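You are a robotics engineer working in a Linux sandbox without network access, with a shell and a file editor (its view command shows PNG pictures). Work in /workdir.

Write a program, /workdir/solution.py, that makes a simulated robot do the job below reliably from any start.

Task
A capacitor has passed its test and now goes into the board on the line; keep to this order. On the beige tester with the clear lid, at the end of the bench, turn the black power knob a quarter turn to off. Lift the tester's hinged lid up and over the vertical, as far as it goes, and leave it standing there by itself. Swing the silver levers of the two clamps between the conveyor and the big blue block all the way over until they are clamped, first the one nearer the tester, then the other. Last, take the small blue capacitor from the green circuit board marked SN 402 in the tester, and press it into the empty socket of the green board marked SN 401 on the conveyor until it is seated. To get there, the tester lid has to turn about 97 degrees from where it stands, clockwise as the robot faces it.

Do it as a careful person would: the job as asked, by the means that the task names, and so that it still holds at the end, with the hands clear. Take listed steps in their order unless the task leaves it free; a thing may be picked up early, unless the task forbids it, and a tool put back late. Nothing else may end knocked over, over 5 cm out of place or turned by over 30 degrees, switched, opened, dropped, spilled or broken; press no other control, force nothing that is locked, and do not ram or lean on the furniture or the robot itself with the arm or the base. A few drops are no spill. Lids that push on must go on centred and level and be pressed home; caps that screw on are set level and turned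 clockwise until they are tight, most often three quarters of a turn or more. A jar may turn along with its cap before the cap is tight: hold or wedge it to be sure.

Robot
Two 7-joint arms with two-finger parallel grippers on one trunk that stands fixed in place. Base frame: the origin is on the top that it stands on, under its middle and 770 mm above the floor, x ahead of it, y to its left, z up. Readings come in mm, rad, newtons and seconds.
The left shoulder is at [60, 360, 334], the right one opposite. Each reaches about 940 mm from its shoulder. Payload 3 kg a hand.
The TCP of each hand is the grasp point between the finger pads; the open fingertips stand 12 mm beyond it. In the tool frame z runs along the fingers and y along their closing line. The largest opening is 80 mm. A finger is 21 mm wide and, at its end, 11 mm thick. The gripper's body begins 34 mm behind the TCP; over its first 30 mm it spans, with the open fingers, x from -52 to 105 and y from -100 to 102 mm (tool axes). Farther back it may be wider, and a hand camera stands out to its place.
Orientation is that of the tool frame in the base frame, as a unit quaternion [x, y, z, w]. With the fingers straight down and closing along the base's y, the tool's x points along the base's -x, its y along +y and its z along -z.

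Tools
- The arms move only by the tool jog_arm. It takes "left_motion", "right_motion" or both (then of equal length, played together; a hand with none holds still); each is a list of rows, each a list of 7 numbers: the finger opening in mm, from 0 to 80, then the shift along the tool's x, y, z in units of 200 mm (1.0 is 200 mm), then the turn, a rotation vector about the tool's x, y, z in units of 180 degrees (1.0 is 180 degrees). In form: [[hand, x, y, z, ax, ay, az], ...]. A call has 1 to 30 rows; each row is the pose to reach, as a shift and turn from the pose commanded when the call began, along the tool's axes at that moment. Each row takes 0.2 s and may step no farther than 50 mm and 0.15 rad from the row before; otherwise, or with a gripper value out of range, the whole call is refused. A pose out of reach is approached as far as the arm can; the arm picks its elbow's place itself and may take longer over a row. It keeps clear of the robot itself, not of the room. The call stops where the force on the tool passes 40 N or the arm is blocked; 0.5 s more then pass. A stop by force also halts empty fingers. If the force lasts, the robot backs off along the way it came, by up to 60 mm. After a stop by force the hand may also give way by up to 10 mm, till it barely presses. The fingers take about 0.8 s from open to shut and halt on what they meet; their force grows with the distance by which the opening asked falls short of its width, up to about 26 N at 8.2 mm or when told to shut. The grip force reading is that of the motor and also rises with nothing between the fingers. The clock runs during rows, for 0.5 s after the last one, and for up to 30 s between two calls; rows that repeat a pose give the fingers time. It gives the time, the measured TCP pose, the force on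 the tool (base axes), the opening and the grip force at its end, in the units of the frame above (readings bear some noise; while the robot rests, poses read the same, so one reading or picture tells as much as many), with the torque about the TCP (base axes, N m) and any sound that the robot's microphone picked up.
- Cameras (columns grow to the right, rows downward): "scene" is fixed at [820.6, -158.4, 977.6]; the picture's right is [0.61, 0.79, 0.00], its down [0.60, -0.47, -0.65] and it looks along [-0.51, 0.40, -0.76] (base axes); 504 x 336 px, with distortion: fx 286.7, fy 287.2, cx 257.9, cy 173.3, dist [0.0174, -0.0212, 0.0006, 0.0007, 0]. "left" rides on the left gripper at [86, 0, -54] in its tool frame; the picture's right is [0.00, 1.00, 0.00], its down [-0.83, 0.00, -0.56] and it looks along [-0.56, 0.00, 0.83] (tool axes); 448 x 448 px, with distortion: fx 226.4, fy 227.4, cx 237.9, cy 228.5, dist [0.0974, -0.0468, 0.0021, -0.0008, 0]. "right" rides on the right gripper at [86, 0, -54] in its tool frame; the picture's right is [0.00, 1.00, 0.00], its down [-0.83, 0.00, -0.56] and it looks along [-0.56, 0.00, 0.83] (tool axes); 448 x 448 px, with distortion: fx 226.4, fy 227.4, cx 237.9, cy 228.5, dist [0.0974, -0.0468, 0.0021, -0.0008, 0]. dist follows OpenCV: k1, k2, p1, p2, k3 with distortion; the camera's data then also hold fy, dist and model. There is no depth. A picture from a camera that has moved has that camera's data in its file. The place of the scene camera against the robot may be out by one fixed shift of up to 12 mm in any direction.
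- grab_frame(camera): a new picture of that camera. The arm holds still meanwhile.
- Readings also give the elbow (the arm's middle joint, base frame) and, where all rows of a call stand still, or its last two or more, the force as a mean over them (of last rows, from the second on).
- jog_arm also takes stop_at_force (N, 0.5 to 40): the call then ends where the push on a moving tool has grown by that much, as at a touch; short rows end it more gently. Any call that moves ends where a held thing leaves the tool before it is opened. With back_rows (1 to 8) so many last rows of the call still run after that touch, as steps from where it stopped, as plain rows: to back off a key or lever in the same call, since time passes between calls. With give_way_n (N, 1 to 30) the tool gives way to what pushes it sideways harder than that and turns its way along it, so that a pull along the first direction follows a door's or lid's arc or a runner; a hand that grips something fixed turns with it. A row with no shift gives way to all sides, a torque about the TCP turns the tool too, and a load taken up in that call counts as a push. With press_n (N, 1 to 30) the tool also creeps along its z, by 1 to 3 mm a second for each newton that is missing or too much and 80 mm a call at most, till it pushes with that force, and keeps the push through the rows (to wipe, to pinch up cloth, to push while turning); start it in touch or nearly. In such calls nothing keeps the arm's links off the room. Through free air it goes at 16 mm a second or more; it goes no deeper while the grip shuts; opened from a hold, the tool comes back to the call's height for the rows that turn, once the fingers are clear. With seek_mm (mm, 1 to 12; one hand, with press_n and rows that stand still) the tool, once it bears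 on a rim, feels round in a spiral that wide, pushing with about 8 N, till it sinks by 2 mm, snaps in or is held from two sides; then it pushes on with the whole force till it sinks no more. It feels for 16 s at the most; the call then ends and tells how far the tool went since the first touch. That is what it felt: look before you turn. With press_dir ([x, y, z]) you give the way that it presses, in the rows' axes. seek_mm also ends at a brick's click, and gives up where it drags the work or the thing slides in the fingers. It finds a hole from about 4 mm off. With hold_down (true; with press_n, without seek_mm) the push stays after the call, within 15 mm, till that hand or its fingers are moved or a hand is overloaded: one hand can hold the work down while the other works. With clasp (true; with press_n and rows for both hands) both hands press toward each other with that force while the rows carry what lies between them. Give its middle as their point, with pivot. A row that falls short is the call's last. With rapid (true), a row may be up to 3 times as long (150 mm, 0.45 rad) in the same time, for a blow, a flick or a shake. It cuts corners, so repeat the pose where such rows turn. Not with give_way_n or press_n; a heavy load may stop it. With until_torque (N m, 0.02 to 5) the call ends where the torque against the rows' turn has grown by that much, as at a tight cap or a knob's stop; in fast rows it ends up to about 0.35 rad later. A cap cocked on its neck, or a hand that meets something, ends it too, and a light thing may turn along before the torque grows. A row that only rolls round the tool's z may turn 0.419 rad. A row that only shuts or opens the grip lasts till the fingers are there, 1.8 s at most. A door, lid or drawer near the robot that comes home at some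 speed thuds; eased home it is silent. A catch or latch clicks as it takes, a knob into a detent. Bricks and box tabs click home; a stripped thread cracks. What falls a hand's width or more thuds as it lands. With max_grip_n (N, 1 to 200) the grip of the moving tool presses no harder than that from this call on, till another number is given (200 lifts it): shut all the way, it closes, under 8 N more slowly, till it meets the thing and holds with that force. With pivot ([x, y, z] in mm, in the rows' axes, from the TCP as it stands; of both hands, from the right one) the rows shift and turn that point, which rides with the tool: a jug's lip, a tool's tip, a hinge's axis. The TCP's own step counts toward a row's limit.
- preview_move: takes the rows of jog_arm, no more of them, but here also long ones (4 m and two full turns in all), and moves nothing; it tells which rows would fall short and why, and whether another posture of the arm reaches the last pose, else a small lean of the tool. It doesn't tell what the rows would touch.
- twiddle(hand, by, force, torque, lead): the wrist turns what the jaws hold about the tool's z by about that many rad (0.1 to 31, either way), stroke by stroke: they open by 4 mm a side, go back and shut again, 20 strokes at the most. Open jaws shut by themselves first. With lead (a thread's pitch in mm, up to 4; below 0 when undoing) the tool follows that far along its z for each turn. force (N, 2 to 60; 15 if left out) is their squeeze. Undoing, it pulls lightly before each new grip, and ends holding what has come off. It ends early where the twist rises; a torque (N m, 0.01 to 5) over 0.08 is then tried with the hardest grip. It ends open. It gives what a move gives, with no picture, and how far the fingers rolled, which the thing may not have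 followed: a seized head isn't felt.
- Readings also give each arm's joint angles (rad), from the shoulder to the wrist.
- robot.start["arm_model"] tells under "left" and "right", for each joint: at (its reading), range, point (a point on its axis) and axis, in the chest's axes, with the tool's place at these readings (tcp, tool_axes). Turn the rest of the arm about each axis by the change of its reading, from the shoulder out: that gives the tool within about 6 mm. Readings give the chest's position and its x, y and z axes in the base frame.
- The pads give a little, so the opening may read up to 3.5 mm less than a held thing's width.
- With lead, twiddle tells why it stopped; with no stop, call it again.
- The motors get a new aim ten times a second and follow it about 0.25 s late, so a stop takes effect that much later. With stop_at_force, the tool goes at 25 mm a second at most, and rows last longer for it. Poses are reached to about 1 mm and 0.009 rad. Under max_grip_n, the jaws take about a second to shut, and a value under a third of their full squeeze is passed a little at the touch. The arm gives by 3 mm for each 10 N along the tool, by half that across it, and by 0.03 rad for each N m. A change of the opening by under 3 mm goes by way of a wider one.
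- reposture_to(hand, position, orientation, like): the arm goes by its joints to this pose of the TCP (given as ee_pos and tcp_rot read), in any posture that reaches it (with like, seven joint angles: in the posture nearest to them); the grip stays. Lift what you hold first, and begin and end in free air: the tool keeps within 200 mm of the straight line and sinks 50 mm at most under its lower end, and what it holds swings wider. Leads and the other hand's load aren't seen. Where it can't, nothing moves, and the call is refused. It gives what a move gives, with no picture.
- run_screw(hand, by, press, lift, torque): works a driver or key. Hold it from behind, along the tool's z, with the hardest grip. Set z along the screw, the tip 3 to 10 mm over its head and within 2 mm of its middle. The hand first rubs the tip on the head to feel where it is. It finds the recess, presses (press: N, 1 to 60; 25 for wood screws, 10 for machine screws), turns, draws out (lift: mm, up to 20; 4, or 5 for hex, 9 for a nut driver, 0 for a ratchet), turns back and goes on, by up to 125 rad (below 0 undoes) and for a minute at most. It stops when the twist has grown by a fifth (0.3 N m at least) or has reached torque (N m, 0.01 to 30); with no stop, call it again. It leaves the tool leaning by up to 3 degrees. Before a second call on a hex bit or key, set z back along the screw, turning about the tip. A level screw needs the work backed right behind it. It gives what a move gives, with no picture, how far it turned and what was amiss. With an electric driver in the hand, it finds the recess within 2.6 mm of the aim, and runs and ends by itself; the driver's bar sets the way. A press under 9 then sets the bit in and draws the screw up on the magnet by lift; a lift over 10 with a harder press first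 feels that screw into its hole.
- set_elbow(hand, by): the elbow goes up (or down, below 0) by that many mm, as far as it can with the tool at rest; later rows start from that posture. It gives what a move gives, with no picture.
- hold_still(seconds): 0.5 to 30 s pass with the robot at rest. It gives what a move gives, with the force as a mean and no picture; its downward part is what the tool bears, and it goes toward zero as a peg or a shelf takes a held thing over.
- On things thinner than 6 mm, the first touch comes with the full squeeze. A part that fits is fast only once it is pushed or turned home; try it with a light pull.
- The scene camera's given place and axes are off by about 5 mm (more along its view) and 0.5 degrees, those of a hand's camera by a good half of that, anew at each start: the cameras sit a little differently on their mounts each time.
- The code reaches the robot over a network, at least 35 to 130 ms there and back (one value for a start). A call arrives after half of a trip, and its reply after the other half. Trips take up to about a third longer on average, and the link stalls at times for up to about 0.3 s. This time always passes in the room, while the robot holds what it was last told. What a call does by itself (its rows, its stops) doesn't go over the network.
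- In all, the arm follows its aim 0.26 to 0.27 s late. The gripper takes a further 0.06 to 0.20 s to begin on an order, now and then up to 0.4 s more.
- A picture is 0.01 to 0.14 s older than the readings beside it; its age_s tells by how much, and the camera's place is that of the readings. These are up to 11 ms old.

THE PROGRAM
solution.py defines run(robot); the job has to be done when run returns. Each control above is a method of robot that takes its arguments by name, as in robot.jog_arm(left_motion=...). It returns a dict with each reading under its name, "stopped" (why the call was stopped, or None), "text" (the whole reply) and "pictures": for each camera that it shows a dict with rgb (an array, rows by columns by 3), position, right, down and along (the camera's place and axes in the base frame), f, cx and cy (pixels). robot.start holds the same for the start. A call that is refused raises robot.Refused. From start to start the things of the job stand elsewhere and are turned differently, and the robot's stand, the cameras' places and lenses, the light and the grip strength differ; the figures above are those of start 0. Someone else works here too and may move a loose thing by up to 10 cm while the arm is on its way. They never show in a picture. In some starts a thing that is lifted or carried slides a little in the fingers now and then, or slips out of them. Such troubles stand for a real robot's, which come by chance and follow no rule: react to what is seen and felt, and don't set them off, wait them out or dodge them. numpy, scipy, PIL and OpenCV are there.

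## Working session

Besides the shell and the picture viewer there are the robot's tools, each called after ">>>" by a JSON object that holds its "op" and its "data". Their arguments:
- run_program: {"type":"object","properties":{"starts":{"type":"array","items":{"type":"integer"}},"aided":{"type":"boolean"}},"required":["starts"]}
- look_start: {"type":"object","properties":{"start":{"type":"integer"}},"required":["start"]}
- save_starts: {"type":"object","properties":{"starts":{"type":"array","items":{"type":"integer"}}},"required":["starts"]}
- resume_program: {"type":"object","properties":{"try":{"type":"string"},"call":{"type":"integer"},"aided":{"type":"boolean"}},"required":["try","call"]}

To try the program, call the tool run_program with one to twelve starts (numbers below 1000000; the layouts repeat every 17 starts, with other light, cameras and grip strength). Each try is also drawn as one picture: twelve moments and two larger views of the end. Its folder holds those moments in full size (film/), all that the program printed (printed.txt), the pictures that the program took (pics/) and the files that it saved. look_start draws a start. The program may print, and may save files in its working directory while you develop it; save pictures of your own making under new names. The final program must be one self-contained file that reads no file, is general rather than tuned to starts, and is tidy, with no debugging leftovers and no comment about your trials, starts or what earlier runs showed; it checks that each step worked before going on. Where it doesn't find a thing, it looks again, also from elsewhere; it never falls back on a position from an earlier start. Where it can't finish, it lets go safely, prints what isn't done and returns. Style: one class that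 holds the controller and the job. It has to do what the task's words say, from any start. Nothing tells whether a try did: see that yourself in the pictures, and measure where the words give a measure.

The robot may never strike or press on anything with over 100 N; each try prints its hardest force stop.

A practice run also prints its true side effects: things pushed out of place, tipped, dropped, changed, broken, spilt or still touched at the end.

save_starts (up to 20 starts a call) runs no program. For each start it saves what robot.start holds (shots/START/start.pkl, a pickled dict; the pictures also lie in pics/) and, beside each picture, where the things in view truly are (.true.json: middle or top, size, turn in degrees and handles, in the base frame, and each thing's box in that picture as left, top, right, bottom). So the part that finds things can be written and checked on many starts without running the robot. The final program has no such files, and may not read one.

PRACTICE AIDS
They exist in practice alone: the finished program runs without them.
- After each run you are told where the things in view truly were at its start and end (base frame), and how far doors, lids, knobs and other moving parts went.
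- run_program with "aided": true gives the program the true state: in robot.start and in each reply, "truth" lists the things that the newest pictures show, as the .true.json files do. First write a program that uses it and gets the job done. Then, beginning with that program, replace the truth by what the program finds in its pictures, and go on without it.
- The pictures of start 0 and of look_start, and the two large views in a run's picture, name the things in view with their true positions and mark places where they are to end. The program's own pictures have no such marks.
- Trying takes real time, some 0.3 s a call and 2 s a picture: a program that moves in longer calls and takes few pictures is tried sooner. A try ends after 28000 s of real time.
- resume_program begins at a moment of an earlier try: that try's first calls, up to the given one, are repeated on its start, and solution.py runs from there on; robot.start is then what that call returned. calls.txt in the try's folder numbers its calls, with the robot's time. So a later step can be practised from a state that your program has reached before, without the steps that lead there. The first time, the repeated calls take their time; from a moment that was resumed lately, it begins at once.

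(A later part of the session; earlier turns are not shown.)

View /tmp/last52036.png

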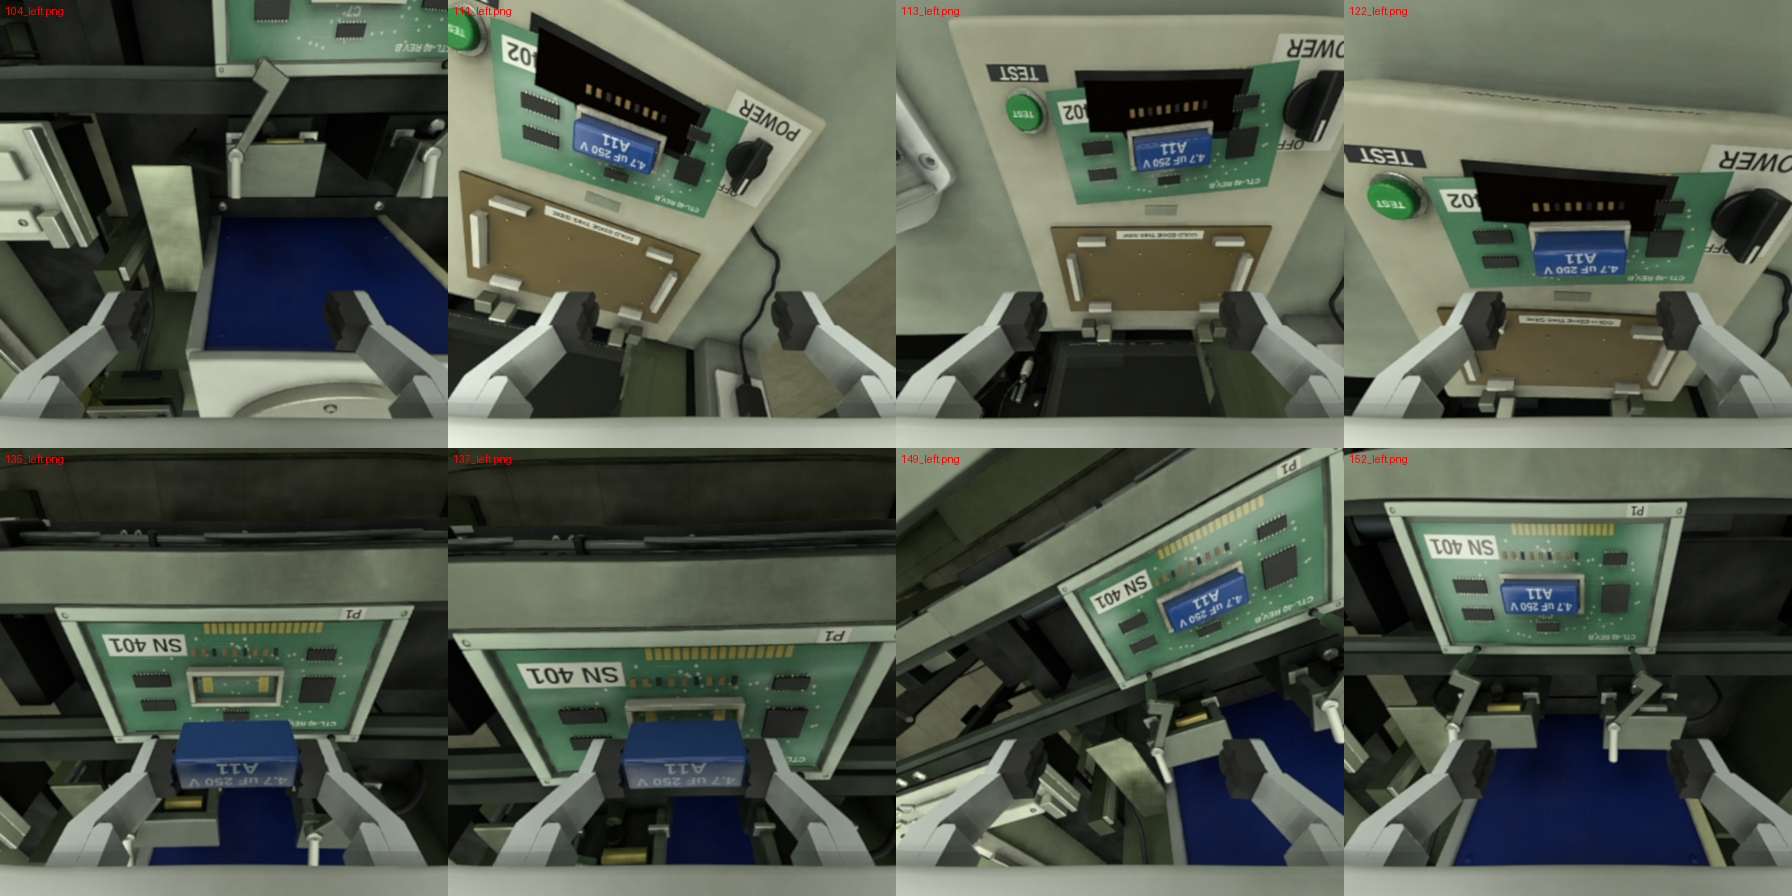

